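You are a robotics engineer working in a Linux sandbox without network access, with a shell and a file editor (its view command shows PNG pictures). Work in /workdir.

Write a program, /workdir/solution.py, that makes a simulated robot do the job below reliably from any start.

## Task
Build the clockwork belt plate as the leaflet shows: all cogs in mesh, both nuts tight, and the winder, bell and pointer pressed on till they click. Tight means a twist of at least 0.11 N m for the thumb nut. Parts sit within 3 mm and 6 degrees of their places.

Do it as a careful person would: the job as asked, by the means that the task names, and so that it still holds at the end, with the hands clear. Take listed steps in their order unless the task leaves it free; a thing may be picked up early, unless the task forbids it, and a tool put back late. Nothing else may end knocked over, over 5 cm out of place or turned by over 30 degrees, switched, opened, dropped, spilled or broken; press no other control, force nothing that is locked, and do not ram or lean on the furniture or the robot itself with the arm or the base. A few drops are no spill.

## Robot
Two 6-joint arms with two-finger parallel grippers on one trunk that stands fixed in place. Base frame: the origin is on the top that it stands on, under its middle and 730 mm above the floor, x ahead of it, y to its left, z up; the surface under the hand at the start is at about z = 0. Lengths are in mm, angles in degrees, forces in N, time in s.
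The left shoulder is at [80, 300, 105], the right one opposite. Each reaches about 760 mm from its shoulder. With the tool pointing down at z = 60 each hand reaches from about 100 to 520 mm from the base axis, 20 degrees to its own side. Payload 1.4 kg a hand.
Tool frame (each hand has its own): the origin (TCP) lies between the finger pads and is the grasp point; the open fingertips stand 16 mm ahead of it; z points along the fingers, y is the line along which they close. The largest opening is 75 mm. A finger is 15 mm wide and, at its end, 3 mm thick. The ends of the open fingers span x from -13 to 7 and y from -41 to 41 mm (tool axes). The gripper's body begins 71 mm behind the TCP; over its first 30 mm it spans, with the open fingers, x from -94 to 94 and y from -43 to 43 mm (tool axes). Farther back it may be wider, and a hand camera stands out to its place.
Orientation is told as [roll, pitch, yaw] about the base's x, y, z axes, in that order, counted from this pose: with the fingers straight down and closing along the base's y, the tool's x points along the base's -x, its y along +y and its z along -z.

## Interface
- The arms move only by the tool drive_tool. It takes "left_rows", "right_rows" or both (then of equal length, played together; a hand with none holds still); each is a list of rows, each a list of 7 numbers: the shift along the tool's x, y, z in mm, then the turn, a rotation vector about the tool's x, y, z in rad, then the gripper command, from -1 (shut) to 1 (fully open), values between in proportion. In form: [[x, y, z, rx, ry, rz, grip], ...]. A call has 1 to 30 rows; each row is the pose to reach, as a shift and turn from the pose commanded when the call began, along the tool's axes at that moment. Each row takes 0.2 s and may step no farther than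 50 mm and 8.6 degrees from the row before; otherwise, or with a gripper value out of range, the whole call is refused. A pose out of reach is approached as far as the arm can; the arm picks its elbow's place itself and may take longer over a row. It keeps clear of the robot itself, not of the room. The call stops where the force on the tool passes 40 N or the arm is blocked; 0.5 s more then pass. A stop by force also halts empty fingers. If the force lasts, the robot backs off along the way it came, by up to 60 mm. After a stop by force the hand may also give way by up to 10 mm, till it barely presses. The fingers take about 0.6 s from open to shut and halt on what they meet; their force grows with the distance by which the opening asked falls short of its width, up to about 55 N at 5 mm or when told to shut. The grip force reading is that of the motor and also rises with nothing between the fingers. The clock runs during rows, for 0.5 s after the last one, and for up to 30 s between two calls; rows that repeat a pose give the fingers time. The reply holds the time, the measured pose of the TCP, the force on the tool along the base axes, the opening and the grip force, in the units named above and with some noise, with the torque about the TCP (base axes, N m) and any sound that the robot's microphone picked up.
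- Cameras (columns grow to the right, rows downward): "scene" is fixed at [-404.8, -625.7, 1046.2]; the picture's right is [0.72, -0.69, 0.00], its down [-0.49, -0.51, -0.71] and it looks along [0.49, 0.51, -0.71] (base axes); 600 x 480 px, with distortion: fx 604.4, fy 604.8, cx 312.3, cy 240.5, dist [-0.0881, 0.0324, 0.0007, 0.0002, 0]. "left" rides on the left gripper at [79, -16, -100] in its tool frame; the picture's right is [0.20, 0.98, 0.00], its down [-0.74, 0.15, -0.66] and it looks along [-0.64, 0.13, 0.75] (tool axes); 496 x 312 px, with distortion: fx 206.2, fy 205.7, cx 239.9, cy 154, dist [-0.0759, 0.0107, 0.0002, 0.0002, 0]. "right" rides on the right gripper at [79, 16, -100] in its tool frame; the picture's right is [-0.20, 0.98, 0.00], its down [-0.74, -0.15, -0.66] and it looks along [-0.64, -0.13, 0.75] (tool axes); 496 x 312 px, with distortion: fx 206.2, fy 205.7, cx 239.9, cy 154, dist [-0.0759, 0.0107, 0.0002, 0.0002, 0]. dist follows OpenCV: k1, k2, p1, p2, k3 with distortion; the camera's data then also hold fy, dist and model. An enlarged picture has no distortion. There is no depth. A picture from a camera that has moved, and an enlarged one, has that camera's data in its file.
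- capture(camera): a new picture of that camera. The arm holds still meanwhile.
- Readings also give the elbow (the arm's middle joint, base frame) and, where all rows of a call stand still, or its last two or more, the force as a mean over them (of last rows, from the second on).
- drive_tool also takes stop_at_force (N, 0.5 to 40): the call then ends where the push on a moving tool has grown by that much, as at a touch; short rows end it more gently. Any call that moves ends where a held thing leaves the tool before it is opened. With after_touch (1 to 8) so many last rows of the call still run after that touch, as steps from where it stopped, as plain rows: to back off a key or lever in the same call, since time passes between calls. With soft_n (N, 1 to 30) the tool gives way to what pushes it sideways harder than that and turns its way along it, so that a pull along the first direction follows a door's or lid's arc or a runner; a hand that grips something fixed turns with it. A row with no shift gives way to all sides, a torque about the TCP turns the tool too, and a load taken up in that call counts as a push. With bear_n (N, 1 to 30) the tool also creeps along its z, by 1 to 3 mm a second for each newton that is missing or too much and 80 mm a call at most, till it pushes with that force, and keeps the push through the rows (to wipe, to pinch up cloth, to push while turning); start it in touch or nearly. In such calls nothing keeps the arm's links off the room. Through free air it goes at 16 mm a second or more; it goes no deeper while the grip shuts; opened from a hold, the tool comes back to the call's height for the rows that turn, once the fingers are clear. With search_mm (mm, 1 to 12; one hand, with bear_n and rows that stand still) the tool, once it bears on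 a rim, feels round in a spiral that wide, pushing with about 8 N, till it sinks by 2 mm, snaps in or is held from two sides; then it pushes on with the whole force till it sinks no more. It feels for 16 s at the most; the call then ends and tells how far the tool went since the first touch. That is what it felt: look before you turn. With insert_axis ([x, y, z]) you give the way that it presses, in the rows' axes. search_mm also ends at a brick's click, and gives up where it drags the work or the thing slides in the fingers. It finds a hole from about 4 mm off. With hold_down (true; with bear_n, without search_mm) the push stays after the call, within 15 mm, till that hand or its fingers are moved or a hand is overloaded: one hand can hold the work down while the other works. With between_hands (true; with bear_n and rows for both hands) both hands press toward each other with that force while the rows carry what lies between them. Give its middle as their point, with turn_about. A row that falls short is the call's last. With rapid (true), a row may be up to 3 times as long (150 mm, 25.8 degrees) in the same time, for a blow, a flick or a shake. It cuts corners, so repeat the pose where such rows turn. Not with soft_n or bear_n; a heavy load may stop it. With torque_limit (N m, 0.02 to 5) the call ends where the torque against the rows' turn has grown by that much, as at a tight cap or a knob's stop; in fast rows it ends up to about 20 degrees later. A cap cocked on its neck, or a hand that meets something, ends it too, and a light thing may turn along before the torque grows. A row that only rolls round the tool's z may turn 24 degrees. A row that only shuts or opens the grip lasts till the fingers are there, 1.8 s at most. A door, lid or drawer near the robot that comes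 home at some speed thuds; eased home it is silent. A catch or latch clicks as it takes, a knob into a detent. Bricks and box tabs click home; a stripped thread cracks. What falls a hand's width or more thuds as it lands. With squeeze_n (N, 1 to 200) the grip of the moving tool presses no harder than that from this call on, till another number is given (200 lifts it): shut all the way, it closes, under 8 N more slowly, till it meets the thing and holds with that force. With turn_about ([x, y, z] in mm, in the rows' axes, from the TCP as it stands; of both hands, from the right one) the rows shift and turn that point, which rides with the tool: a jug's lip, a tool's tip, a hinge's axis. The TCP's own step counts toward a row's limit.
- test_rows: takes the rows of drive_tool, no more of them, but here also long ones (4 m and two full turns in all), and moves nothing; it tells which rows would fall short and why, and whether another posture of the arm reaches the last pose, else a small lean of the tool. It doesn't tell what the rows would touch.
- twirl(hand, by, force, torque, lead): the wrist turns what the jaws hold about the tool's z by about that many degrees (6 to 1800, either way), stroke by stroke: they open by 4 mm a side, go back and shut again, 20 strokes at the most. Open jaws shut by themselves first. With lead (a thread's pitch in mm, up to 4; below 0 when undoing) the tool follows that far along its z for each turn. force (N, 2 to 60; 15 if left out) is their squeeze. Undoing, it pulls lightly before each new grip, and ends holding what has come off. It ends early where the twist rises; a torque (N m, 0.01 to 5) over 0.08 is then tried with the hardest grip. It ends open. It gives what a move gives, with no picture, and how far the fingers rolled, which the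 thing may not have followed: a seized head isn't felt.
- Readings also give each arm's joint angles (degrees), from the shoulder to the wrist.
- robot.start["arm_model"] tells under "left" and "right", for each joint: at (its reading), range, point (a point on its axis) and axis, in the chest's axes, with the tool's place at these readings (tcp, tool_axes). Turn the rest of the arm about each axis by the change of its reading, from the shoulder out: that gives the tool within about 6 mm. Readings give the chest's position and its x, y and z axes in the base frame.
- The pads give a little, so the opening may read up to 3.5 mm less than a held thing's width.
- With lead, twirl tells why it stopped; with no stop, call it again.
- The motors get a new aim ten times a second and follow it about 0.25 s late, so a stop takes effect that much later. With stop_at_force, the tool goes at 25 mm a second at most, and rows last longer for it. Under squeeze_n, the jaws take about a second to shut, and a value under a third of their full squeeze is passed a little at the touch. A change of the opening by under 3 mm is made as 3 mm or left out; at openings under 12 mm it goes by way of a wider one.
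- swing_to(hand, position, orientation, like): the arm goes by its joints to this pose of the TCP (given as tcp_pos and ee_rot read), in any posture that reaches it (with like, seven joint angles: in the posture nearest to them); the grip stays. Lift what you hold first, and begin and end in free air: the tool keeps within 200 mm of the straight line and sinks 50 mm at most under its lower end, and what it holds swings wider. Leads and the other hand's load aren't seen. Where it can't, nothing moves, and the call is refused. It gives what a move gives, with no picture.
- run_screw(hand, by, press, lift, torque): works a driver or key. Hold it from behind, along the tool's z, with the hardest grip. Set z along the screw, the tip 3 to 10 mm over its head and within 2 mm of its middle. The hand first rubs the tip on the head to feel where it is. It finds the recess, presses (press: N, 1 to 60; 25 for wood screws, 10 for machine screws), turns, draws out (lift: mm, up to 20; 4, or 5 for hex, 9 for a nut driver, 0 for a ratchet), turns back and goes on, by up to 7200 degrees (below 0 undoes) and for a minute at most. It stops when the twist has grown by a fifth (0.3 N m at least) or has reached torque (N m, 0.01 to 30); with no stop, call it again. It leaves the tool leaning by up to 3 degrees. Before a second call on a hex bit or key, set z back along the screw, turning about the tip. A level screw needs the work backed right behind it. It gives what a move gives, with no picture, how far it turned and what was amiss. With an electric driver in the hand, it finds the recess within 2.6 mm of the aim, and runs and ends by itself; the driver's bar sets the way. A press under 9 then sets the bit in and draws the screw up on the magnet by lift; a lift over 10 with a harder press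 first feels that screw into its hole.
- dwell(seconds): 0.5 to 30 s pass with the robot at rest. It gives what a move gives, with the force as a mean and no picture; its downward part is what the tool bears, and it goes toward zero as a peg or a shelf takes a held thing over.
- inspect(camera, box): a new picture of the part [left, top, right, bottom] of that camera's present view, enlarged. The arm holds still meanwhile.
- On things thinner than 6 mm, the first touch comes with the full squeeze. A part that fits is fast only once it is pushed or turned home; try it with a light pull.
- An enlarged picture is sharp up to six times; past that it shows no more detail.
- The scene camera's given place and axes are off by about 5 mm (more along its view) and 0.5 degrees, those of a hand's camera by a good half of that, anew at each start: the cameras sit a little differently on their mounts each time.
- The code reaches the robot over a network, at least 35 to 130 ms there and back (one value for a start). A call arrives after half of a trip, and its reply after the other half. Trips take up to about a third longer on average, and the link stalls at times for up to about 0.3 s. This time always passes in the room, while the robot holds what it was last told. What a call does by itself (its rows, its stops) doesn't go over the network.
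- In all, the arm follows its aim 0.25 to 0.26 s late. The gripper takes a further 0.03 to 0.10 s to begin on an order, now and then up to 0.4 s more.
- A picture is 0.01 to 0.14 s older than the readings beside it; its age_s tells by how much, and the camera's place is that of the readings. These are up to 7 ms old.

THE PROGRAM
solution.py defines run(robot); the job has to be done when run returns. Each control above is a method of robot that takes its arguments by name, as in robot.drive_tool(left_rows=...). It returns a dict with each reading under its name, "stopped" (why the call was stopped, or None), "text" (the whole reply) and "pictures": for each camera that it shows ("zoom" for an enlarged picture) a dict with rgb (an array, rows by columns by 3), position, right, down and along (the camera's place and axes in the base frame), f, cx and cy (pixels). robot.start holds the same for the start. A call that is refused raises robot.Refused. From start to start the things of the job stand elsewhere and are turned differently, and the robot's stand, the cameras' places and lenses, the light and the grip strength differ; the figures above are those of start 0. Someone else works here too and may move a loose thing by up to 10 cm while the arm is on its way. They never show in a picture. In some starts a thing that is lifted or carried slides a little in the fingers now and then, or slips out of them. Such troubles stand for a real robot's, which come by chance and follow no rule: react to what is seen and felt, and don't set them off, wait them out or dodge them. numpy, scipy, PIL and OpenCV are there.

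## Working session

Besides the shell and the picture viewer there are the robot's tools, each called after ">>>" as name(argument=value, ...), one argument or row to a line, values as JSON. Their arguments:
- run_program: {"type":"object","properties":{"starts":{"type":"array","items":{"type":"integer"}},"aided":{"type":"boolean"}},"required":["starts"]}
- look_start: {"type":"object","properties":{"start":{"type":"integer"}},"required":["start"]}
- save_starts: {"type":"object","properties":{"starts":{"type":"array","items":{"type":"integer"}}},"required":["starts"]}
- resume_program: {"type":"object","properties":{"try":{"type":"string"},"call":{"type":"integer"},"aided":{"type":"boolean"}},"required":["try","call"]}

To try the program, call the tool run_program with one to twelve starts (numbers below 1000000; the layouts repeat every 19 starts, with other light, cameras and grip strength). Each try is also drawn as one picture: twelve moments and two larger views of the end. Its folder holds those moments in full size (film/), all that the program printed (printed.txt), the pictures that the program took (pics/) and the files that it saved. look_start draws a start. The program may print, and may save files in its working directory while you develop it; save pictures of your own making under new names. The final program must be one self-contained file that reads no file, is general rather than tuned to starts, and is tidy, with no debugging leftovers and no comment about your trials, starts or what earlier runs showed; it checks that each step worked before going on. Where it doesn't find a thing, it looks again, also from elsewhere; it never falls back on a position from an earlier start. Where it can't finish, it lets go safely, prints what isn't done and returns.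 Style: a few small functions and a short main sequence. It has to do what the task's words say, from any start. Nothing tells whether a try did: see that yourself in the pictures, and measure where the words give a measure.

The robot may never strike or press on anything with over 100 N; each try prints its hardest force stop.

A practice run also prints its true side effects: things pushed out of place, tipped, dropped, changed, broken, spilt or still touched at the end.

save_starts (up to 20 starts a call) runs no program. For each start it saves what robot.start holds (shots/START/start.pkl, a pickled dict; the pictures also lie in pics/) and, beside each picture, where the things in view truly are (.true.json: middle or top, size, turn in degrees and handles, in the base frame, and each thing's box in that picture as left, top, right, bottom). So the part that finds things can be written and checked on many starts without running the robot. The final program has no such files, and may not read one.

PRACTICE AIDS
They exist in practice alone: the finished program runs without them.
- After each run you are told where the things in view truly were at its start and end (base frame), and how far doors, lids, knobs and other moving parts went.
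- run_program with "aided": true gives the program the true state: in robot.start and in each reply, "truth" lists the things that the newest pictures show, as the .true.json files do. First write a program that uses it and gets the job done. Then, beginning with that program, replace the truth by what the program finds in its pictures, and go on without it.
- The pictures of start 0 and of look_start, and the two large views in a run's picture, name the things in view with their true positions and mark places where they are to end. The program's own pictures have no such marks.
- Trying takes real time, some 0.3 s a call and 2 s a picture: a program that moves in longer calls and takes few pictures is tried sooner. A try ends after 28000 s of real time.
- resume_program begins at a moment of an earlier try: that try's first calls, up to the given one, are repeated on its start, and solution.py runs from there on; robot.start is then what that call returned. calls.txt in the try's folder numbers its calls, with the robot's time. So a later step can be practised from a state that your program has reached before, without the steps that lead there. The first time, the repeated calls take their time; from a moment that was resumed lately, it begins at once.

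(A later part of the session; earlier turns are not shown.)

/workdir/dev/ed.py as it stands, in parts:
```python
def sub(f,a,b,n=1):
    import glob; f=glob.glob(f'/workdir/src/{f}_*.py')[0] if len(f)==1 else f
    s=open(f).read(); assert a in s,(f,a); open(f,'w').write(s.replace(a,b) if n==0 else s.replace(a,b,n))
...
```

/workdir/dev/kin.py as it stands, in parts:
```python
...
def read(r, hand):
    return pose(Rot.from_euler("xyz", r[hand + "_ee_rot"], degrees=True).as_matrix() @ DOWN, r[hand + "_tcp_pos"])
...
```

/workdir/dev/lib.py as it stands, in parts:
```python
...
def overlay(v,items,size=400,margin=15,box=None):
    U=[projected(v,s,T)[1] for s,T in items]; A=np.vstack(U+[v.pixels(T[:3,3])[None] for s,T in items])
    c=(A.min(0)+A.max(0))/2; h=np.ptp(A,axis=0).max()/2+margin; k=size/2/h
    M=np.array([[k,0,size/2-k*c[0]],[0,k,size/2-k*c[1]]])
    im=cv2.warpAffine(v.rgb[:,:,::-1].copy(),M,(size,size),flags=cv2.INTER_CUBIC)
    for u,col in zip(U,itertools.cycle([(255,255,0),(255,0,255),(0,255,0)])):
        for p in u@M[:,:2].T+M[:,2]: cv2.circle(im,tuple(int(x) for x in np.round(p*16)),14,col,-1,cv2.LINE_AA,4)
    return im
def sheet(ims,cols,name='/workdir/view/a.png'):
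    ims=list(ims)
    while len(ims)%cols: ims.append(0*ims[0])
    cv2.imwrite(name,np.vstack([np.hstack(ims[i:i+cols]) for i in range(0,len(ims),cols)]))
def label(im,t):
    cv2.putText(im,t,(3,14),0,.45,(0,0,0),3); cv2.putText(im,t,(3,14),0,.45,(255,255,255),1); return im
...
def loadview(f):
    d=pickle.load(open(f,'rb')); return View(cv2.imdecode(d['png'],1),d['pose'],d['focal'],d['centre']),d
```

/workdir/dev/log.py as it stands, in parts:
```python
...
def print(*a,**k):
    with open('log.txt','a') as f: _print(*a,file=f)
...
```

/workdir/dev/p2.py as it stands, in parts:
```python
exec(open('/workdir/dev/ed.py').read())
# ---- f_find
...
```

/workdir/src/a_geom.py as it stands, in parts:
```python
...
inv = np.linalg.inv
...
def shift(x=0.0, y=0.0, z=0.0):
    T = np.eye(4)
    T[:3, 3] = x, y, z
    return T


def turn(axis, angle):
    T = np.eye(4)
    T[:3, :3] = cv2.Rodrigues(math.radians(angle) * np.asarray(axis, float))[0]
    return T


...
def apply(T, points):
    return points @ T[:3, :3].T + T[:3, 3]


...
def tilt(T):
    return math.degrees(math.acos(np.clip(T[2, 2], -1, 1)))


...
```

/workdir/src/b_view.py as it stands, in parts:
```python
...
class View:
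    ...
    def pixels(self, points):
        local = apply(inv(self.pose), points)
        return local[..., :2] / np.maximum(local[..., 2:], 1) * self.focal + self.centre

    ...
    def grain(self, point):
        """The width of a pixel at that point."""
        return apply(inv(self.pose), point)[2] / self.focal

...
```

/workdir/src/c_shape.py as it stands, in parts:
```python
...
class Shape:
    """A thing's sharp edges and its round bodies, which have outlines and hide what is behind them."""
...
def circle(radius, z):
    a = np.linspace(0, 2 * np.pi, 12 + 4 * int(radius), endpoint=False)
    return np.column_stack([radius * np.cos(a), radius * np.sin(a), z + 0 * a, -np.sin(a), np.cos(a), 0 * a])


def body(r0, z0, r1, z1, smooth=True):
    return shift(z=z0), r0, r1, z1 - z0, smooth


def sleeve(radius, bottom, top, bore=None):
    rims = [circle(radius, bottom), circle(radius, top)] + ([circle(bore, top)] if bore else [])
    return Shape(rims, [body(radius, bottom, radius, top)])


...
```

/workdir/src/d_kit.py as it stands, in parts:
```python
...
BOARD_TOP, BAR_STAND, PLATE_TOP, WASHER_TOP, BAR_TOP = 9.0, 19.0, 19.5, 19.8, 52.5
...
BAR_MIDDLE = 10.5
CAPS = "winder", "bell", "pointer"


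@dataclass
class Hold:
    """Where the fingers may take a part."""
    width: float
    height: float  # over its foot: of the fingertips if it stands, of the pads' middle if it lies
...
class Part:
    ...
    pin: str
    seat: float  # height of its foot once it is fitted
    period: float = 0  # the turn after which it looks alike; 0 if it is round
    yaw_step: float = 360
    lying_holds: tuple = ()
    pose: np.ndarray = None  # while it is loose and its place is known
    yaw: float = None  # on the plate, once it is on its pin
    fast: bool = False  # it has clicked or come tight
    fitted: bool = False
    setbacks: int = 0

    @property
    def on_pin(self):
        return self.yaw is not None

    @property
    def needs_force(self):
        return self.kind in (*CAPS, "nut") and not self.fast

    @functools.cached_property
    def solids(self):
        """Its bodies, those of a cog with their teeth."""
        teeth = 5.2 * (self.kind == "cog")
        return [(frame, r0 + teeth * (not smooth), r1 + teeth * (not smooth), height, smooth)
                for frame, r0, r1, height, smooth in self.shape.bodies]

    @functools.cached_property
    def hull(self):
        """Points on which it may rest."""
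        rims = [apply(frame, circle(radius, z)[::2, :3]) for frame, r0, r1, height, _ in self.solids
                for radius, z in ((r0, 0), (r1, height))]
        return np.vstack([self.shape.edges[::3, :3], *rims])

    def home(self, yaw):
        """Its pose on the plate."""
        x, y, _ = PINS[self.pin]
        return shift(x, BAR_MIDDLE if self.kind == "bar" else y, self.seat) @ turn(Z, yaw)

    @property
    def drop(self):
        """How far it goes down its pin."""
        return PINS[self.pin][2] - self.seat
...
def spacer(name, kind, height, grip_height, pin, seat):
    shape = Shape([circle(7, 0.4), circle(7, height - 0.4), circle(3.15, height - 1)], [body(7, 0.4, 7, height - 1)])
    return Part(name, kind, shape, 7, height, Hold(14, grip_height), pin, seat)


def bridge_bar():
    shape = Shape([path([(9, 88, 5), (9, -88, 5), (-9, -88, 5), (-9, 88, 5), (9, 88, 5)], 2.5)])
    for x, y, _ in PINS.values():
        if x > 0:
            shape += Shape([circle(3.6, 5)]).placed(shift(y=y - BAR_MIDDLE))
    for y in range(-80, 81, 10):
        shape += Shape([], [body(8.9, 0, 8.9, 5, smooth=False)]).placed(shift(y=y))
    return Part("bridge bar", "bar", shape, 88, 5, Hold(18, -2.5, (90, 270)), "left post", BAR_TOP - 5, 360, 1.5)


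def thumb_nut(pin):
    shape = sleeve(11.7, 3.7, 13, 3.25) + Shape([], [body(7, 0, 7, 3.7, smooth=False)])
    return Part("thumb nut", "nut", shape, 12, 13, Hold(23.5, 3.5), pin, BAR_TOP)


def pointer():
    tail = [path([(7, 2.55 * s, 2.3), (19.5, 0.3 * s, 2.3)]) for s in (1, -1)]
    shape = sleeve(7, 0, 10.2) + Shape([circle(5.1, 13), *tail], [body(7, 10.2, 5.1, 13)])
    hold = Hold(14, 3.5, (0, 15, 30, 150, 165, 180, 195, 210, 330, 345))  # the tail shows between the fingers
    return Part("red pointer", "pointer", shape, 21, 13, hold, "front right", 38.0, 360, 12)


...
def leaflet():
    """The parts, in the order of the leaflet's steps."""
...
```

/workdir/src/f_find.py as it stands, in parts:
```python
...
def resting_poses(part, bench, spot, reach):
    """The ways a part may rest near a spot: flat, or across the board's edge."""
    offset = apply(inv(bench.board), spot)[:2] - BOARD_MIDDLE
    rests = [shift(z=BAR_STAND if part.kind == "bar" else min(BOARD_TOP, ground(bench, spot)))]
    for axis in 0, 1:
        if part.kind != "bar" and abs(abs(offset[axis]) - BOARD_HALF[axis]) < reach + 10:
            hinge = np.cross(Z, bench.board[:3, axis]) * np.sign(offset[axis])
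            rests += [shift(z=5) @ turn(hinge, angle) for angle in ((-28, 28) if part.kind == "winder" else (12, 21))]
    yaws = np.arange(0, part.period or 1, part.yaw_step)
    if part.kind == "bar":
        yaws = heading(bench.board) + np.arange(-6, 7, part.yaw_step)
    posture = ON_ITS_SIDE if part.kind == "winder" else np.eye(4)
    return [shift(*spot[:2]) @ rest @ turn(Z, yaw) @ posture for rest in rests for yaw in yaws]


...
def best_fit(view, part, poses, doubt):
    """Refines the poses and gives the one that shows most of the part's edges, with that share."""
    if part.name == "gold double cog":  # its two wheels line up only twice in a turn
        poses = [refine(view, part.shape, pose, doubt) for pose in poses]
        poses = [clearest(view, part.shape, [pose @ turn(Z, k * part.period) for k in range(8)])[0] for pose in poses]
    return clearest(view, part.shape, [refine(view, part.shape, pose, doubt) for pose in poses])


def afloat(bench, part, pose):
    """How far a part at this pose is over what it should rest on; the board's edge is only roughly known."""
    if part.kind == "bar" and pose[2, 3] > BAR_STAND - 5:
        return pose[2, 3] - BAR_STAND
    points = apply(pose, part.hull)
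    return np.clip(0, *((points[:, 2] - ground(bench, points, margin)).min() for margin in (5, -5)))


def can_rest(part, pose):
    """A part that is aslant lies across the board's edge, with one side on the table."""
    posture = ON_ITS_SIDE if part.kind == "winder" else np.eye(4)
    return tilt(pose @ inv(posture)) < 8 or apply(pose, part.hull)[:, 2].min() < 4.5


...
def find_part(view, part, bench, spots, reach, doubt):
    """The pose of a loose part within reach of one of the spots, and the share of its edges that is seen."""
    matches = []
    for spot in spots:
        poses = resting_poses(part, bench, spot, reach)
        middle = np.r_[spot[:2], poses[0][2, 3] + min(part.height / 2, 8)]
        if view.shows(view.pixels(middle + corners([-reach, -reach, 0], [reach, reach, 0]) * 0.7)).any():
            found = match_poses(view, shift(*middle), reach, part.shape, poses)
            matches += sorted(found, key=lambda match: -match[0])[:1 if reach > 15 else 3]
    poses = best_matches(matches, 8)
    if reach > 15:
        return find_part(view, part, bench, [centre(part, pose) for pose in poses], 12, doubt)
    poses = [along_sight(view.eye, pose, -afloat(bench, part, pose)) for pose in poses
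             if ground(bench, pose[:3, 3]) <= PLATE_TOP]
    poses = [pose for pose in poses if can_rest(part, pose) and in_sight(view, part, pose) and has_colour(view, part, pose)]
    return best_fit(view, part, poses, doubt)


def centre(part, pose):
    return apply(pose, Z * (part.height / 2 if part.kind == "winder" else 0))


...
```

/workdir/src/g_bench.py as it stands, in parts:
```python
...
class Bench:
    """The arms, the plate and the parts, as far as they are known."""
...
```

```bash
cd /workdir && cat dev/log.py dev/m1.py dev/x7.py dev/x8.py dev/lib.py build.py
```

```text
# ---- development logging
import pickle, os
np.set_printoptions(precision=2,suppress=True,linewidth=200)
_N=[0]; _T0=time.time(); _print=print
def print(*a,**k):
    with open('log.txt','a') as f: _print(*a,file=f)
def _shot(view,shape,pose,tag,size=420):
    u=projected(view,shape,pose)[1] if pose is not None else np.zeros((0,2))
    im=view.rgb[:,:,::-1].copy(); k=2 if im.shape[1]<700 else 1
    im=cv2.resize(im,None,fx=k,fy=k,interpolation=cv2.INTER_CUBIC)
    for p in (u+.5)*k-.5: cv2.circle(im,tuple(int(x) for x in np.round(p*16)),14,(255,255,0),-1,cv2.LINE_AA,4)
    _N[0]+=1; name=f'v{_N[0]:03d}_{tag}'.replace(' ','_'); cv2.imwrite(name+'.jpg',im); return name
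def _keep(_name,view,**k):
    pickle.dump(dict(png=cv2.imencode('.png',view.rgb)[1],pose=view.pose,focal=view.focal,centre=view.centre,
        screens=[getattr(s,'keywords',None) for s in view.screens],**k),open(_name+'.pkl','wb'))
_fh=find_near
def find_near(view,part,guesses,reach,*a,**k):
    expected=guesses[1 if reach>5 else 0]
    pose,share=_fh(view,part,guesses,reach,*a,**k); n=_shot(view,part.shape,pose,('held ' if reach>5 else 'pin ')+part.name); _keep(n,view,expected=expected,found=pose,name=part.name)
    print('   ',n,'%.2f'%share,None if pose is None else np.r_[pose[:3,3]-expected[:3,3],to_vector(inv(expected)@pose)[3:]]); return pose,share
_rp=regain_plate
def regain_plate(view,shape,guess):
    pose,share=_rp(view,shape,guess); n=_shot(view,shape,pose,'regain'); print('   ',n,'%.2f'%share,to_vector(pose)); return pose,share
_fp=find_plate
def find_plate(view,shape,guesses,reach,*a,**k):
    pose,share=_fp(view,shape,guesses,reach,*a,**k)
    if reach<=15:
        n=_shot(view,shape,pose,'plate'); print('   ',n,'%.2f'%share,to_vector(pose),len(projected(view,shape,pose)[0]))
    return pose,share
_fq=find_part
def find_part(view,part,bench,spots,reach,*a,**k):
    pose,share=_fq(view,part,bench,spots,reach,*a,**k)
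    if reach>15:
        n='scene '+part.name
        if view.focal<2000 and view.eye[2]<500: n=_shot(view,part.shape,pose,'loose '+part.name); _keep(n,view,spots=spots,plate=bench.plate,found=pose,name=part.name)
        print('   ',n,'%.2f'%share,None if pose is None else (pose[:3,3],round(tilt(pose),1)))
    return pose,share
_se=search
def search(bench,view,*a,**k):
    if view.eye[2]>500 and not os.path.exists('mosaic.pkl'): _keep('mosaic',view,plate=bench.plate)
    return _se(bench,view,*a,**k)
_cal=calibrate
def calibrate(bench,arm):
    _cal(bench,arm); print('    errors',arm.hand,arm.errors,[apply(arm.mount,t)-FINGERTIP for t in arm.finger_sightings])
class Counted:
    def __init__(s,robot,n=0): s.t=0; print(time.ctime()); s.r,s.n,s.start,s.Refused=robot,n,robot.start,robot.Refused
    def __getattr__(s,name):
        f=getattr(s.r,name)
        def call(**k):
            r=f(**k); s.n+=1; s.t=r.get('time',s.t)
            extra=[l for l in r['text'].split('\n') if not l.startswith(('left','right','time:','chest','stops so far','stopped in'))]
            if name not in('inspect','capture') and (extra or r.get('stopped')): print('    !',s.n,name,r.get('stopped'),extra)
            return r
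        return call
def save_state(bench,i):
    r=bench.robot; bench.robot=None
    for a in bench.arms: a.robot=None
    st=dict(plate=bench.plate,parts=[(p.pose,p.yaw,p.fast,p.fitted) for p in bench.parts],arms=[dict(a.__dict__) for a in bench.arms],n=r.n,i=i,start=r.start,extra={k:v for k,v in bench.__dict__.items() if k not in('robot','parts','arms','plate')})
    pickle.dump(st,open(f'state{i:02d}.pkl','wb')); bench.robot=r
    for a in bench.arms: a.robot=r
    print(f'== step {i} {bench.parts[i].name if i<15 else ""}: call {r.n}, {time.time()-_T0:.0f} s, sim {r.t:.0f}')
def load_state(robot,path):
    st=pickle.load(open(path,'rb')); r=Counted(robot,st['n']); r.start=st['start']
    b=Bench.__new__(Bench); b.robot,b.parts,b.plate,b.arms=r,leaflet(),st['plate'],[]; b.__dict__.update(st['extra'])
    for p,t in zip(b.parts,st['parts']): p.pose,p.yaw,p.fast,p.fitted=t
    for d in st['arms']:
        a=Arm.__new__(Arm); a.__dict__.update(d); a.robot=r; a.command=d.get('command',a.aim); a.stops=d.get('stops',0); a.trails=d.get('trails',np.array([TRAIL,TRAIL+[0,0,0,.9,0,0]])); b.arms.append(a)
    return b,st['i']
def truth(robot,*names):
    r=robot.capture(camera='left'); r2=robot.capture(camera='scene'); seen=[]
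    T=r.get('truth',[]),r2.get('truth',[])
    for t in T:
        for o in (t if isinstance(t,list) else t.get('things',[])):
            line=(o['name'],o.get('centre'),o.get('yaw'),o.get('tilt'))
            if any(n in o['name'] for n in names) and line not in seen: seen.append(line)
    print('    truth',seen)
_SL=[]; _send=Arm.send
def _s2(self,aims,**k):
    try: _send(self,aims,**k)
    finally:
        _SL.append((self.hand,self.q,self.command,self.reply[self.hand+'_force'],self.reply[self.hand+'_torque'])); pass
Arm.send=_s2
TRIES=5
def run(robot):
    import traceback
    bench=Bench(Counted(robot)); fails=0
    for i,part in enumerate(bench.parts):
        save_state(bench,i)
        try: install(bench,part)
        except Exception:
            print('FAILED',part.name,traceback.format_exc()[-400:]); fails+=1
            try: free_hands(bench,part)
            except Exception: print(traceback.format_exc()[-400:])
            if fails>1: break
    save_state(bench,15)
    for arm in bench.arms: arm.park()
    _print('fitted',''.join(str(p.setbacks) if p.fitted else 'X' for p in bench.parts))
TRIES=3
def run(robot):
    import traceback
    bench = Bench(Counted(robot)); survey(bench)
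    for arm in bench.arms:
        with contextlib.suppress(Trouble): take_over(bench, arm)
    k=int(abs(robot.start['pictures']['scene']['position'][0]) * 10) % 3
    for i in [[10,12],[0,11,14],[1,10,7]][k]:
        part = bench.parts[i]; print('== step',i,part.name,time.time()-_T0)
        try:
            if part.kind!='nut': install(bench,part); continue
            locate(bench, part)
            arm, yaw = fetch(bench, part)
            for n in range(3):
                thread_on(bench,arm,part,yaw); print('NUT IN')
                if n<2: arm.lift(19); print(arm.reply[arm.hand+'_force']); part.yaw=None
            let_go(arm, part.drop + 10); confirm(bench,part,[arm])
        except Exception:
            print('FAILED', part.name, traceback.format_exc()[-900:]); free_hands(bench, part)
    _print('fitted',''.join(str(p.setbacks) if p.fitted else '.' for p in bench.parts))
def things(robot):
    out={}
    for c in 'scene','left','right':
        t=robot.capture(camera=c).get('truth',[])
        for o in (t if isinstance(t,list) else t.get('things',[])): out[o['name'],tuple(o['centre'])]=o
    return list(out.values())
def drop(bench,arm,part,yaw,rng,frac=None):
    q=arm.joints_for(shift(z=part.drop+26)@bench.plate@part.home(yaw)@inv(arm.grip))
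    start,end=arm.raised(arm.pose_at(arm.goal)),arm.raised(arm.pose_at(q))
    f=frac or (rng.uniform(.02,.45) if rng.random()<.6 else rng.uniform(.45,1))
    mid=arm.raised(arm.pose_at(start+f*(end-start)))
    rows=arm.rows
    def late(aims):
        r=rows(aims)
        for row in list(r.values())[0][-2:]: row[6]=1
        return r
    arm.rows=late
    try: arm.move([start,mid],rest=0)
    finally: del arm.rows
    arm.grip=None; arm.set_opening(75); return f,arm.pose[:3,3]
def run(robot):
    import traceback
    bench = Bench(Counted(robot)); survey(bench); rng=np.random.default_rng(int(abs(robot.start['pictures']['scene']['position'][0])*10))
    rec=[]
    for i in rng.permutation([0,1,2,3,4,5,6,7,9,10,12,13,14])[:7]:
        part=bench.parts[i]
        if part.pose is None: continue
        try:
            cost,arm=mounting(bench,part).best_arm(part.pose)
            if cost>29: continue
            arm,yaw=fetch(bench,part); f,p=drop(bench,arm,part,yaw,rng); robot.dwell(seconds=1.5)
            T=[o for o in things(robot) if o['name']==part.name]; T.sort(key=lambda o:norm(np.array(o['centre'][:2])-p[:2]))
            print('DROP',part.name,'%.2f'%f,p-bench.plate[:3,3],'->',[(np.array(o['centre'])-bench.plate[:3,3],o['tilt']) for o in T[:1]]); rec.append((i,p))
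        except Exception:
            print('FAILED', part.name, traceback.format_exc()[-300:]); free_hands(bench, part)
    T=things(robot); out=[]
    for arm in bench.arms: arm.park()
    _keep('mosaic2',scene_view(bench,bench.board,*SEARCH_AREA,5),plate=bench.plate,truth=things(robot),rec=rec)
    for i,p in rec:
        part=bench.parts[i]; U=sorted([o for o in T if o['name']==part.name],key=lambda o:norm(np.array(o['centre'][:2])-p[:2]))
        if U and (U[0]['tilt']>3 and part.kind!='winder' or U[0]['foot_top_z'][0]>10):
            spot=np.r_[U[0]['centre'][:2],0]
            for k,arm in enumerate(itertools.islice(look_round(bench,spot),2)):
                v=arm.look(spot+corners([-60,-60,0],[60,60,50]),.3); _keep(f'stray{i}_{k}',v,plate=bench.plate,truth=U[0],i=i); cv2.imwrite(f'stray{i}_{k}.jpg',v.rgb[:,:,::-1])
import glob,pickle,sys,time,json
def load(letters):
    g={}
    for p in letters:
        for f in glob.glob(f'/workdir/src/{p}_*.py'): exec(compile(open(f).read(),f,'exec'),g)
    return g
globals().update({k:v for k,v in load('abcdefghijk').items() if not k.startswith('__')})
np.set_printoptions(precision=2,suppress=True,linewidth=200)
def picview(p,pose=None): return View(np.maximum(p['rgb'],1),camera_pose(p) if pose is None else pose,p['f'],np.array([p['cx'],p['cy']]))
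def overlay(v,items,size=400,margin=15,box=None):
    U=[projected(v,s,T)[1] for s,T in items]; A=np.vstack(U+[v.pixels(T[:3,3])[None] for s,T in items])
    c=(A.min(0)+A.max(0))/2; h=np.ptp(A,axis=0).max()/2+margin; k=size/2/h
    M=np.array([[k,0,size/2-k*c[0]],[0,k,size/2-k*c[1]]])
    im=cv2.warpAffine(v.rgb[:,:,::-1].copy(),M,(size,size),flags=cv2.INTER_CUBIC)
    for u,col in zip(U,itertools.cycle([(255,255,0),(255,0,255),(0,255,0)])):
        for p in u@M[:,:2].T+M[:,2]: cv2.circle(im,tuple(int(x) for x in np.round(p*16)),14,col,-1,cv2.LINE_AA,4)
    return im
def sheet(ims,cols,name='/workdir/view/a.png'):
    ims=list(ims)
    while len(ims)%cols: ims.append(0*ims[0])
    cv2.imwrite(name,np.vstack([np.hstack(ims[i:i+cols]) for i in range(0,len(ims),cols)]))
def label(im,t):
    cv2.putText(im,t,(3,14),0,.45,(0,0,0),3); cv2.putText(im,t,(3,14),0,.45,(255,255,255),1); return im
def bundle(views,poses,make,par,free,doubt,reaches=(1.2,.8,.5,.4,.4,.4),sig=1.):
    par=dict(par); g0=list(poses); poses=list(poses); ch=np.zeros((len(poses),6))
    for reach in reaches:
        Js,rs,Ws,wins=[],[],[],[]
        sh=make(**par)
        alts=[make(**{**par,f:par[f]+1e-3}) for f in free]
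        for i,(v,T) in enumerate(zip(views,poses)):
            P,u,n=projected(v,sh,T); gr=v.grain(T[:3,3]); win=max(1.5,reach/gr)
            o,s=v.edges(u,n,round(win)); J=np.zeros((len(P),len(free)+6*len(poses)))
            for k,a in enumerate(alts):
                u2=projected(v,a,T)[1]; j=norm(u[:,None]-u2[None],axis=2).argmin(1); d=((u2[j]-u)*n).sum(1)/1e-3
                J[:,k]=np.where(abs(d)<30/gr,d,0)
            ac=np.column_stack([((v.pixels(P+.01*a)-u)*n).sum(1)/.01 for a in(X,Y,Z)])
            S=np.hstack([ac,np.radians(np.cross(P-T[:3,3],ac))]); J[:,len(free)+6*i:][:,:6]=S
            Js.append(J); rs.append(o+S@ch[i]); Ws.append(np.minimum(s/.5,1)**2*4); wins.append(0*o+win)
        J=np.vstack(Js); r,W,win=map(np.concatenate,(rs,Ws,wins)); x=np.r_[np.zeros(len(free)),ch.ravel()]
        pr=np.diag(1/np.square(np.r_[[sig]*len(free),np.tile(doubt,len(poses))]))
        for it in range(5):
            w=W/(1+((r-J@x)/(.5*win))**2)**2; x=np.linalg.solve(J.T*w@J+pr,J.T*w@r)
        for k,f in enumerate(free): par[f]+=x[k]
        ch=x[len(free):].reshape(-1,6); poses=[at(turn(c[3:],1)@G,G[:3,3]+c[:3]) for c,G in zip(ch,g0)]
    print({k:round(float(v),2) for k,v in par.items()},'rms %.2f'%np.sqrt((w*(r-J@x)**2).sum()/w.sum()),[round(float(agreement(v,make(**par),T).mean()),2) for v,T in zip(views,poses)])
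    return par,poses
class FakeArm(Arm):
    def __init__(s,hand): s.hand=hand; s.lens=np.eye(4); s.set_errors(np.zeros(15)); s.goal=REST; s.stops=0
def layout(n):
    th={}
    for c in('scene','left','right'):
        for t in json.load(open(f'/workdir/shots/{n}/pics/000_{c}.true.json'))['things']: th[(t['name'],tuple(t['centre']))]=t
    th=list(th.values()); b=Bench.__new__(Bench); b.parts=leaflet(); b.arms=[FakeArm(h) for h in SIDE]; b.missed=[]
    c=[t for t in th if 'plate' in t['name']][0]['centre']; b.board=b.plate=shift(c[0]+1.1,c[1]-.5)
    for p in b.parts:
        t=next((t for t in th if t['name']==p.name),None)
        if t is None: continue
        th.remove(t); c=t['centre']; z=t['foot_top_z'][0]
        if t['tilt']>5 and p.kind!='winder': z=9
        if p.kind=='winder': z=float(min(9,ground(b,np.array(c))))
        p.pose=shift(c[0],c[1],z)@turn(Z,t['yaw']+(90 if p.kind in('bar','winder') else 0))
        if p.kind=='winder': p.pose=p.pose@ON_ITS_SIDE
    return b
def lean(T): return '%+.0f'%math.copysign(180-tilt(T),-T[2,0])
def loadview(f):
    d=pickle.load(open(f,'rb')); return View(cv2.imdecode(d['png'],1),d['pose'],d['focal'],d['centre']),d
import sys,glob
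parts=sys.argv[1:]
out=[]
for p in parts:
    if len(p)==1: p=glob.glob(f'/workdir/src/{p}_*.py')[0]
    out.append(open(p).read().rstrip('\n'))
open('/workdir/solution.py','w').write('\n\n\n'.join(out)+'\n')
```

```bash
cd /workdir && cat > dev/t_stray0.py <<'E'
exec(open('/workdir/dev/lib.py').read())
ims=[]
for f in sorted(glob.glob('/workdir/runs/030_*/stray*_0.pkl')):
    v,d=loadview(f); t=d['truth']
    u=v.pixels(np.array(t['centre'],float)); h=45/v.grain(np.array(t['centre'],float)); k=110/h
    im=cv2.warpAffine(v.rgb[:,:,::-1].copy(),np.array([[k,0,110-k*u[0]],[0,k,110-k*u[1]]]),(220,220),flags=cv2.INTER_CUBIC)
    ims.append(label(im,f"{f.split('start')[1][:2]} {t['name'][:12]} {t['tilt']}"))
print(len(ims)); sheet(ims,7)
E
python3 dev/t_stray0.py
```

```text
27
```

View /workdir/view/a.png

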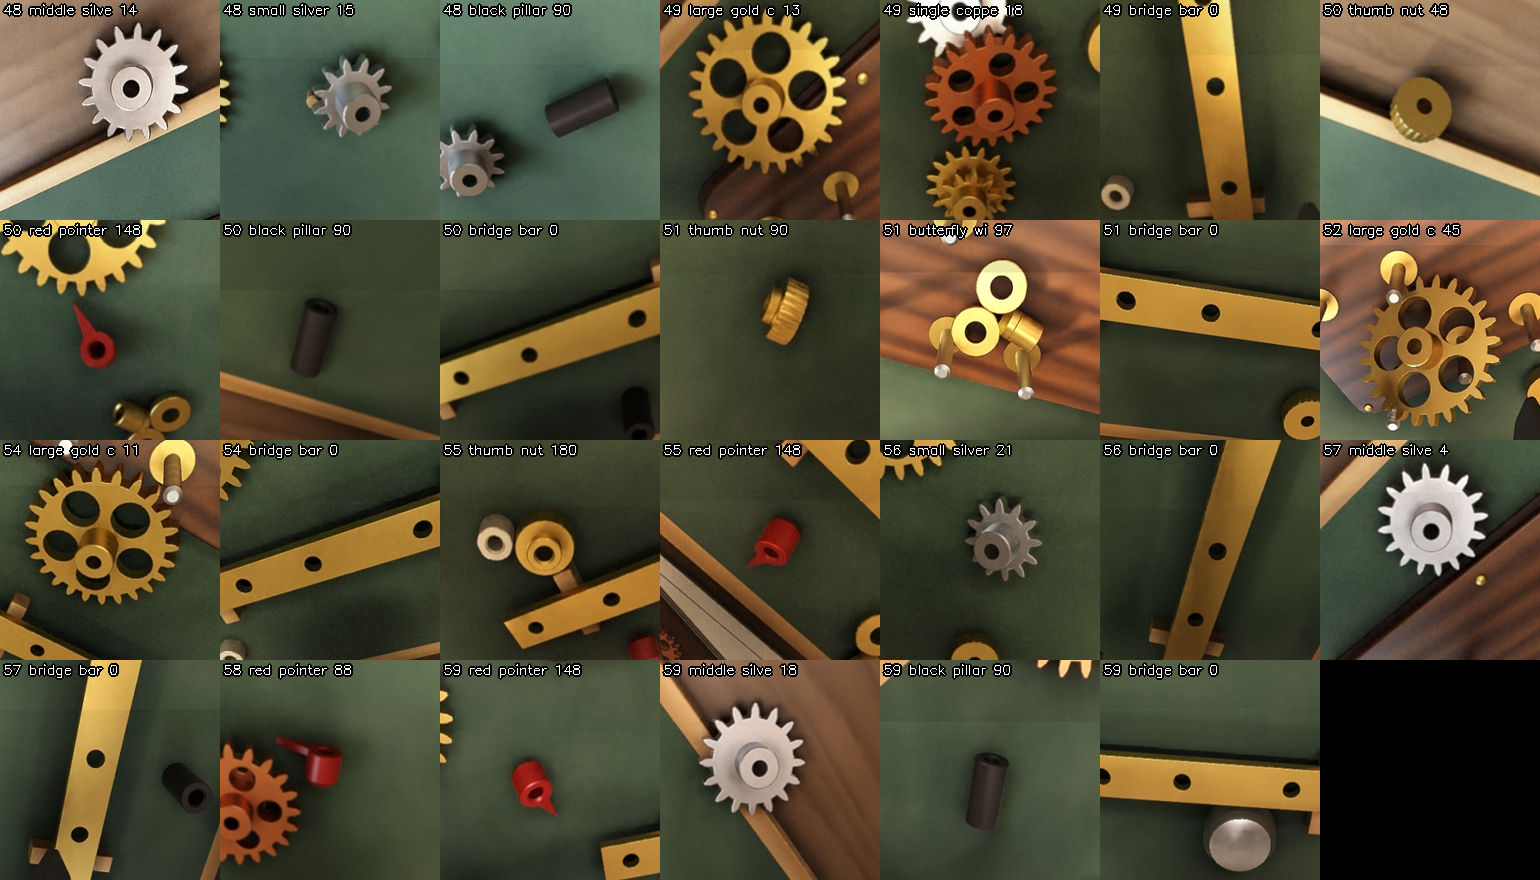

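```bash
cd /workdir && cp -r src src_old5 && cat dev/ed.py && cat > /tmp/e1.py <<'E'
exec(open('/workdir/dev/ed.py').read())
sub('d','''CAPS = "winder", "bell", "pointer"
''','''CAPS = "winder", "bell", "pointer"
# How a part may come to lie after a fall: its slant and its spin about its own axis.
ASLANT = [(15, 0), (30, 0), (45, 0)]
FALLS = {"cog": ASLANT, "bell": ASLANT, "nut": ASLANT + [(90, 0), (180, 0)], "pillar": [(90, 0)],
         "collar": [(15, 0), (90, 0)], "pointer": [(90, 70), (90, -70), (148, 0), (180, 0)],
         "winder": [(0, 0), (80, 0), (125, 0)], "bar": [(0, 0)]}
''')
sub('d','''    fitted: bool = False
''','''    fitted: bool = False
    strayed: bool = False  # it may have fallen
''')
sub('d','''    def home(self, yaw):''','''    @functools.cached_property
    def fallen_poses(self):
        """The ways it may lie after a fall, on level ground with its middle over the origin."""
        phases, poses = np.arange(0, self.period, self.yaw_step) if self.kind == "cog" else [0], []
        for (slant, spin), phase in itertools.product(FALLS[self.kind], phases):
            step = self.yaw_step if self.period == 360 else 12 / (abs(math.sin(math.radians(slant))) + 0.01)
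            poses += [self.set_down(turn(Z, yaw) @ turn(Y, slant) @ turn(Z, spin + phase))
                      for yaw in np.arange(0, 360, step)]
        return poses

    def set_down(self, posture):
        pose = posture @ shift(z=-self.height / 2)
        return shift(z=-apply(pose, self.hull)[:, 2].min()) @ pose

    def home(self, yaw):''')
sub('d','''    shape = Shape([circle(7, 0.4), circle(7, height - 0.4), circle(3.15, height - 1)], [body(7, 0.4, 7, height - 1)])
    return Part(name, kind, shape, 7, height, Hold(14, grip_height), pin, seat)
''','''    shape = Shape([circle(7, 0.4), circle(7, height - 0.4), circle(3.15, height - 1)], [body(7, 0.4, 7, height - 1)])
    return Part(name, kind, shape, 7, height, Hold(14, grip_height), pin, seat, lying_holds=(Hold(14, 0.75 * height),))
''')
sub('d','''    return Part("bridge bar", "bar", shape, 88, 5, Hold(18, -2.5, (90, 270)), "left post", BAR_TOP - 5, 360, 1.5)
''','''    return Part("bridge bar", "bar", shape, 88, 5, Hold(18, -2.5, (90, 270)), "left post", BAR_TOP - 5, 360, 1.5,
                (Hold(18, 3, (90, 270)),))
''')
sub('d','''    shape = sleeve(11.7, 3.7, 13, 3.25) + Shape([], [body(7, 0, 7, 3.7, smooth=False)])
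    return Part("thumb nut", "nut", shape, 12, 13, Hold(23.5, 3.5), pin, BAR_TOP)
''','''    shape = sleeve(11.7, 3.7, 13, 3.25) + Shape([circle(7, 0), circle(3.25, 0)], [body(7, 0, 7, 3.7, smooth=False)])
    return Part("thumb nut", "nut", shape, 12, 13, Hold(23.5, 3.5), pin, BAR_TOP, lying_holds=(Hold(23.5, 8.4),))
''')
sub('d','''Shape([circle(5.1, 13), *tail],''','''Shape([circle(5.1, 13), circle(3.3, 0), *tail],''')
sub('d','''hold, "front right", 38.0, 360, 12)''','''hold, "front right", 38.0, 360, 12, (Hold(14, 8),))''')
sub('f','''    return [shift(*spot[:2]) @ rest @ turn(Z, yaw) @ posture for rest in rests for yaw in yaws]
''','''    poses = [rest @ turn(Z, yaw) @ posture for rest in rests for yaw in yaws]
    poses += [rests[0] @ pose for pose in part.fallen_poses] if part.strayed else []
    return [shift(*spot[:2]) @ pose for pose in poses]
''')
sub('f','''"""The ways a part may rest near a spot: flat, or across the board's edge."""''','''"""The ways a part may rest near a spot: flat, across the board's edge, or as it fell."""''')
sub('f','''    return tilt(pose @ inv(posture)) < 8 or''','''    return part.strayed or tilt(pose @ inv(posture)) < 8 or''')
sub('f','''    return best_fit(view, part, poses, doubt)


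def centre(part, pose):
    return apply(pose, Z * (part.height / 2 if part.kind == "winder" else 0))
''','''    return best_fit(view, part, poses, np.maximum(doubt, [0, 0, 0, 8, 8, 0]) if part.strayed else doubt)


def centre(part, pose):
    return apply(pose, Z * part.height / 2)
''')
E
python3 /tmp/e1.py && cat > dev/t_stray.py <<'E'
exec(open('/workdir/dev/lib.py').read())
from multiprocessing import Pool
def one(f):
    v,d=loadview(f); t=d['truth']; b=Bench.__new__(Bench); b.parts=leaflet(); b.board=b.plate=d['plate']
    part=b.parts[d['i']]; part.strayed=True; t0=time.time()
    c=np.array(t['centre'],float)
    T,s=find_part(v,part,b,[c+[5,-5,0]],22,[3,3,6,2,2,10])
    if T is None: return np.zeros((220,220,3),np.uint8),f+' none'
    txt=f"{f.split('start')[1][:2]} {t['name'][:10]} {t['tilt']}/{tilt(T):.0f} {s:.2f}"
    return label(overlay(v,[(part.shape,T)],220),txt),(txt,centre(part,T)-c,round(afloat(b,part,T),1),round(time.time()-t0))
R=Pool(4).map(one,sorted(glob.glob('/workdir/runs/030_*/stray*_?.pkl')))
for im,t in R: print(t)
sheet([im for im,t in R if 'bar' not in t[0]],7)
E
nproc; time python3 dev/t_stray.py
```

```text
def sub(f,a,b,n=1):
    import glob; f=glob.glob(f'/workdir/src/{f}_*.py')[0] if len(f)==1 else f
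    s=open(f).read(); assert a in s,(f,a); open(f,'w').write(s.replace(a,b) if n==0 else s.replace(a,b,n))
def cut(f,a,b,new):
    import glob; f=glob.glob(f'/workdir/src/{f}_*.py')[0] if len(f)==1 else f
    s=open(f).read(); i=s.index(a); j=s.index(b,i) if b else len(s); open(f,'w').write(s[:i]+new+s[j:])
2
('48 middle sil 14/13 0.89', array([-3.94, 11.84, -1.67]), np.float64(-1.3), 1)
('48 middle sil 14/15 0.86', array([-3.8 , 12.31,  0.31]), np.float64(0.0), 1)
('48 small silv 15/16 0.81', array([-5.88,  8.7 , -1.69]), np.float64(-2.0), 1)
('48 small silv 15/16 0.82', array([-5.75, 10.1 , -3.01]), np.float64(-3.3), 1)
('48 black pill 90/91 0.73', array([-5.41, 11.87, -3.  ]), np.float64(-3.2), 0)
('48 black pill 90/89 0.88', array([-0.87, 11.88,  2.05]), np.float64(1.9), 0)
('49 large gold 13/12 0.92', array([-5.53,  2.21,  2.91]), np.float64(2.6), 1)
('49 large gold 13/11 0.91', array([-4.07, -0.07,  2.51]), np.float64(1.9), 1)
('49 single cop 18/17 0.84', array([-3.85,  1.01,  0.1 ]), np.float64(0.4), 1)
('49 single cop 18/17 0.86', array([-2.76,  1.46,  0.14]), np.float64(0.6), 1)
('49 bridge bar 0/5 0.96', array([-3.34, -3.42, -0.55]), np.float64(-0.0), 4)
('49 bridge bar 0/1 0.97', array([-2.33, -1.08,  0.5 ]), np.float64(1.0), 3)
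('50 thumb nut 48/48 0.78', array([ 2.9 , -3.71, -1.36]), np.float64(-1.9), 0)
('50 thumb nut 48/48 0.74', array([ 4.76, -4.31, -1.1 ]), np.float64(-1.6), 0)
('50 red pointe 148/150 0.88', array([ 8.13, -2.18,  3.33]), np.float64(-0.8), 0)
('50 red pointe 148/150 0.86', array([ 7.03, -0.3 ,  3.47]), np.float64(-0.7), 1)
('50 black pill 90/88 0.77', array([ 7.85, -4.96, -4.41]), np.float64(-5.0), 0)
('50 black pill 90/90 0.43', array([ 5.27, -0.91,  2.56]), np.float64(2.5), 0)
('50 bridge bar 0/2 0.97', array([ 5.79, -5.19,  0.44]), np.float64(0.9), 4)
('50 bridge bar 0/2 0.95', array([ 8.44, -5.14, -1.69]), np.float64(-1.2), 4)
('51 thumb nut 90/83 0.63', array([-6.11,  8.5 ,  1.11]), np.float64(0.2), 0)
('51 thumb nut 90/37 0.57', array([0.18, 6.33, 0.52]), np.float64(2.1), 0)
('51 butterfly  97/95 0.81', array([-5.55,  3.09, -1.74]), np.float64(-1.9), 1)
('51 butterfly  97/86 0.69', array([-5.16,  1.83, -5.83]), np.float64(-7.4), 1)
('51 bridge bar 0/1 0.97', array([-7.55,  5.52, -1.6 ]), np.float64(-1.1), 4)
('51 bridge bar 0/1 0.97', array([-4.58,  4.55,  0.15]), np.float64(0.6), 4)
('52 large gold 45/45 0.83', array([ 5.65, -7.01,  1.49]), np.float64(0.9), 1)
('52 large gold 45/45 0.87', array([ 5.8 , -7.62,  0.66]), np.float64(0.2), 1)
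('54 large gold 11/11 0.91', array([ 1.91, -4.79,  0.16]), np.float64(-1.4), 1)
('54 large gold 11/11 0.91', array([ 3.45, -2.99,  1.96]), np.float64(0.4), 2)
('54 bridge bar 0/1 0.97', array([ 3.02, -2.24, -1.68]), np.float64(-1.2), 3)
('54 bridge bar 0/1 0.98', array([ 2.94, -2.86, -1.28]), np.float64(-0.8), 3)
('55 thumb nut 180/9 0.75', array([-3.88, -0.64, -1.97]), np.float64(-2.5), 0)
('55 thumb nut 180/19 0.82', array([-0.68,  0.74,  0.37]), np.float64(-1.0), 0)
('55 red pointe 148/149 0.72', array([-7.87, -1.23,  4.35]), np.float64(0.2), 1)
('55 red pointe 148/149 0.76', array([-7.97,  0.59,  6.45]), np.float64(2.3), 1)
('56 small silv 21/21 0.79', array([-2.45,  3.44, -2.02]), np.float64(-1.5), 1)
('56 small silv 21/21 0.76', array([-0.27,  3.88,  0.04]), np.float64(0.5), 1)
('56 bridge bar 0/1 0.96', array([ 2.52,  7.75, -0.3 ]), np.float64(0.2), 4)
('56 bridge bar 0/2 0.96', array([ 2.99,  6.56, -0.27]), np.float64(0.2), 3)
('57 middle sil 4/3 0.92', array([-7.49,  7.38,  0.37]), np.float64(-7.0), 1)
('57 middle sil 4/4 0.87', array([-7.55,  8.67, -1.51]), np.float64(-8.4), 1)
('57 bridge bar 0/1 0.80', array([-6.96,  9.92, -1.79]), np.float64(-1.3), 4)
('57 bridge bar 0/1 0.94', array([-8.67,  7.79, -0.3 ]), np.float64(0.2), 3)
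('58 red pointe 88/6 0.60', array([ 1.36, -2.95, -3.05]), np.float64(-5.2), 1)
('58 red pointe 88/89 0.63', array([-0.5 , -2.88, -2.18]), np.float64(-6.0), 1)
('59 red pointe 148/147 0.78', array([ 0.71, -8.47,  4.81]), np.float64(0.6), 1)
('59 red pointe 148/148 0.76', array([ 0.18, -7.3 ,  5.24]), np.float64(1.0), 0)
('59 middle sil 18/17 0.87', array([ 3.99, -5.49, -0.53]), np.float64(-0.7), 1)
('59 middle sil 18/18 0.85', array([ 4.16, -6.43, -0.67]), np.float64(-1.0), 1)
('59 black pill 90/90 0.68', array([ 8.57, -8.18, -7.28]), np.float64(-7.4), 0)
('59 black pill 90/93 0.49', array([ 5.72, -7.  ,  1.48]), np.float64(0.9), 0)
('59 bridge bar 0/2 0.97', array([ 5.3 , -4.81, -0.89]), np.float64(-0.4), 3)
('59 bridge bar 0/2 0.98', array([ 5.12, -4.84,  0.41]), np.float64(0.9), 2)
real	0m21.949s
user	0m41.528s
sys	0m0.821s
```

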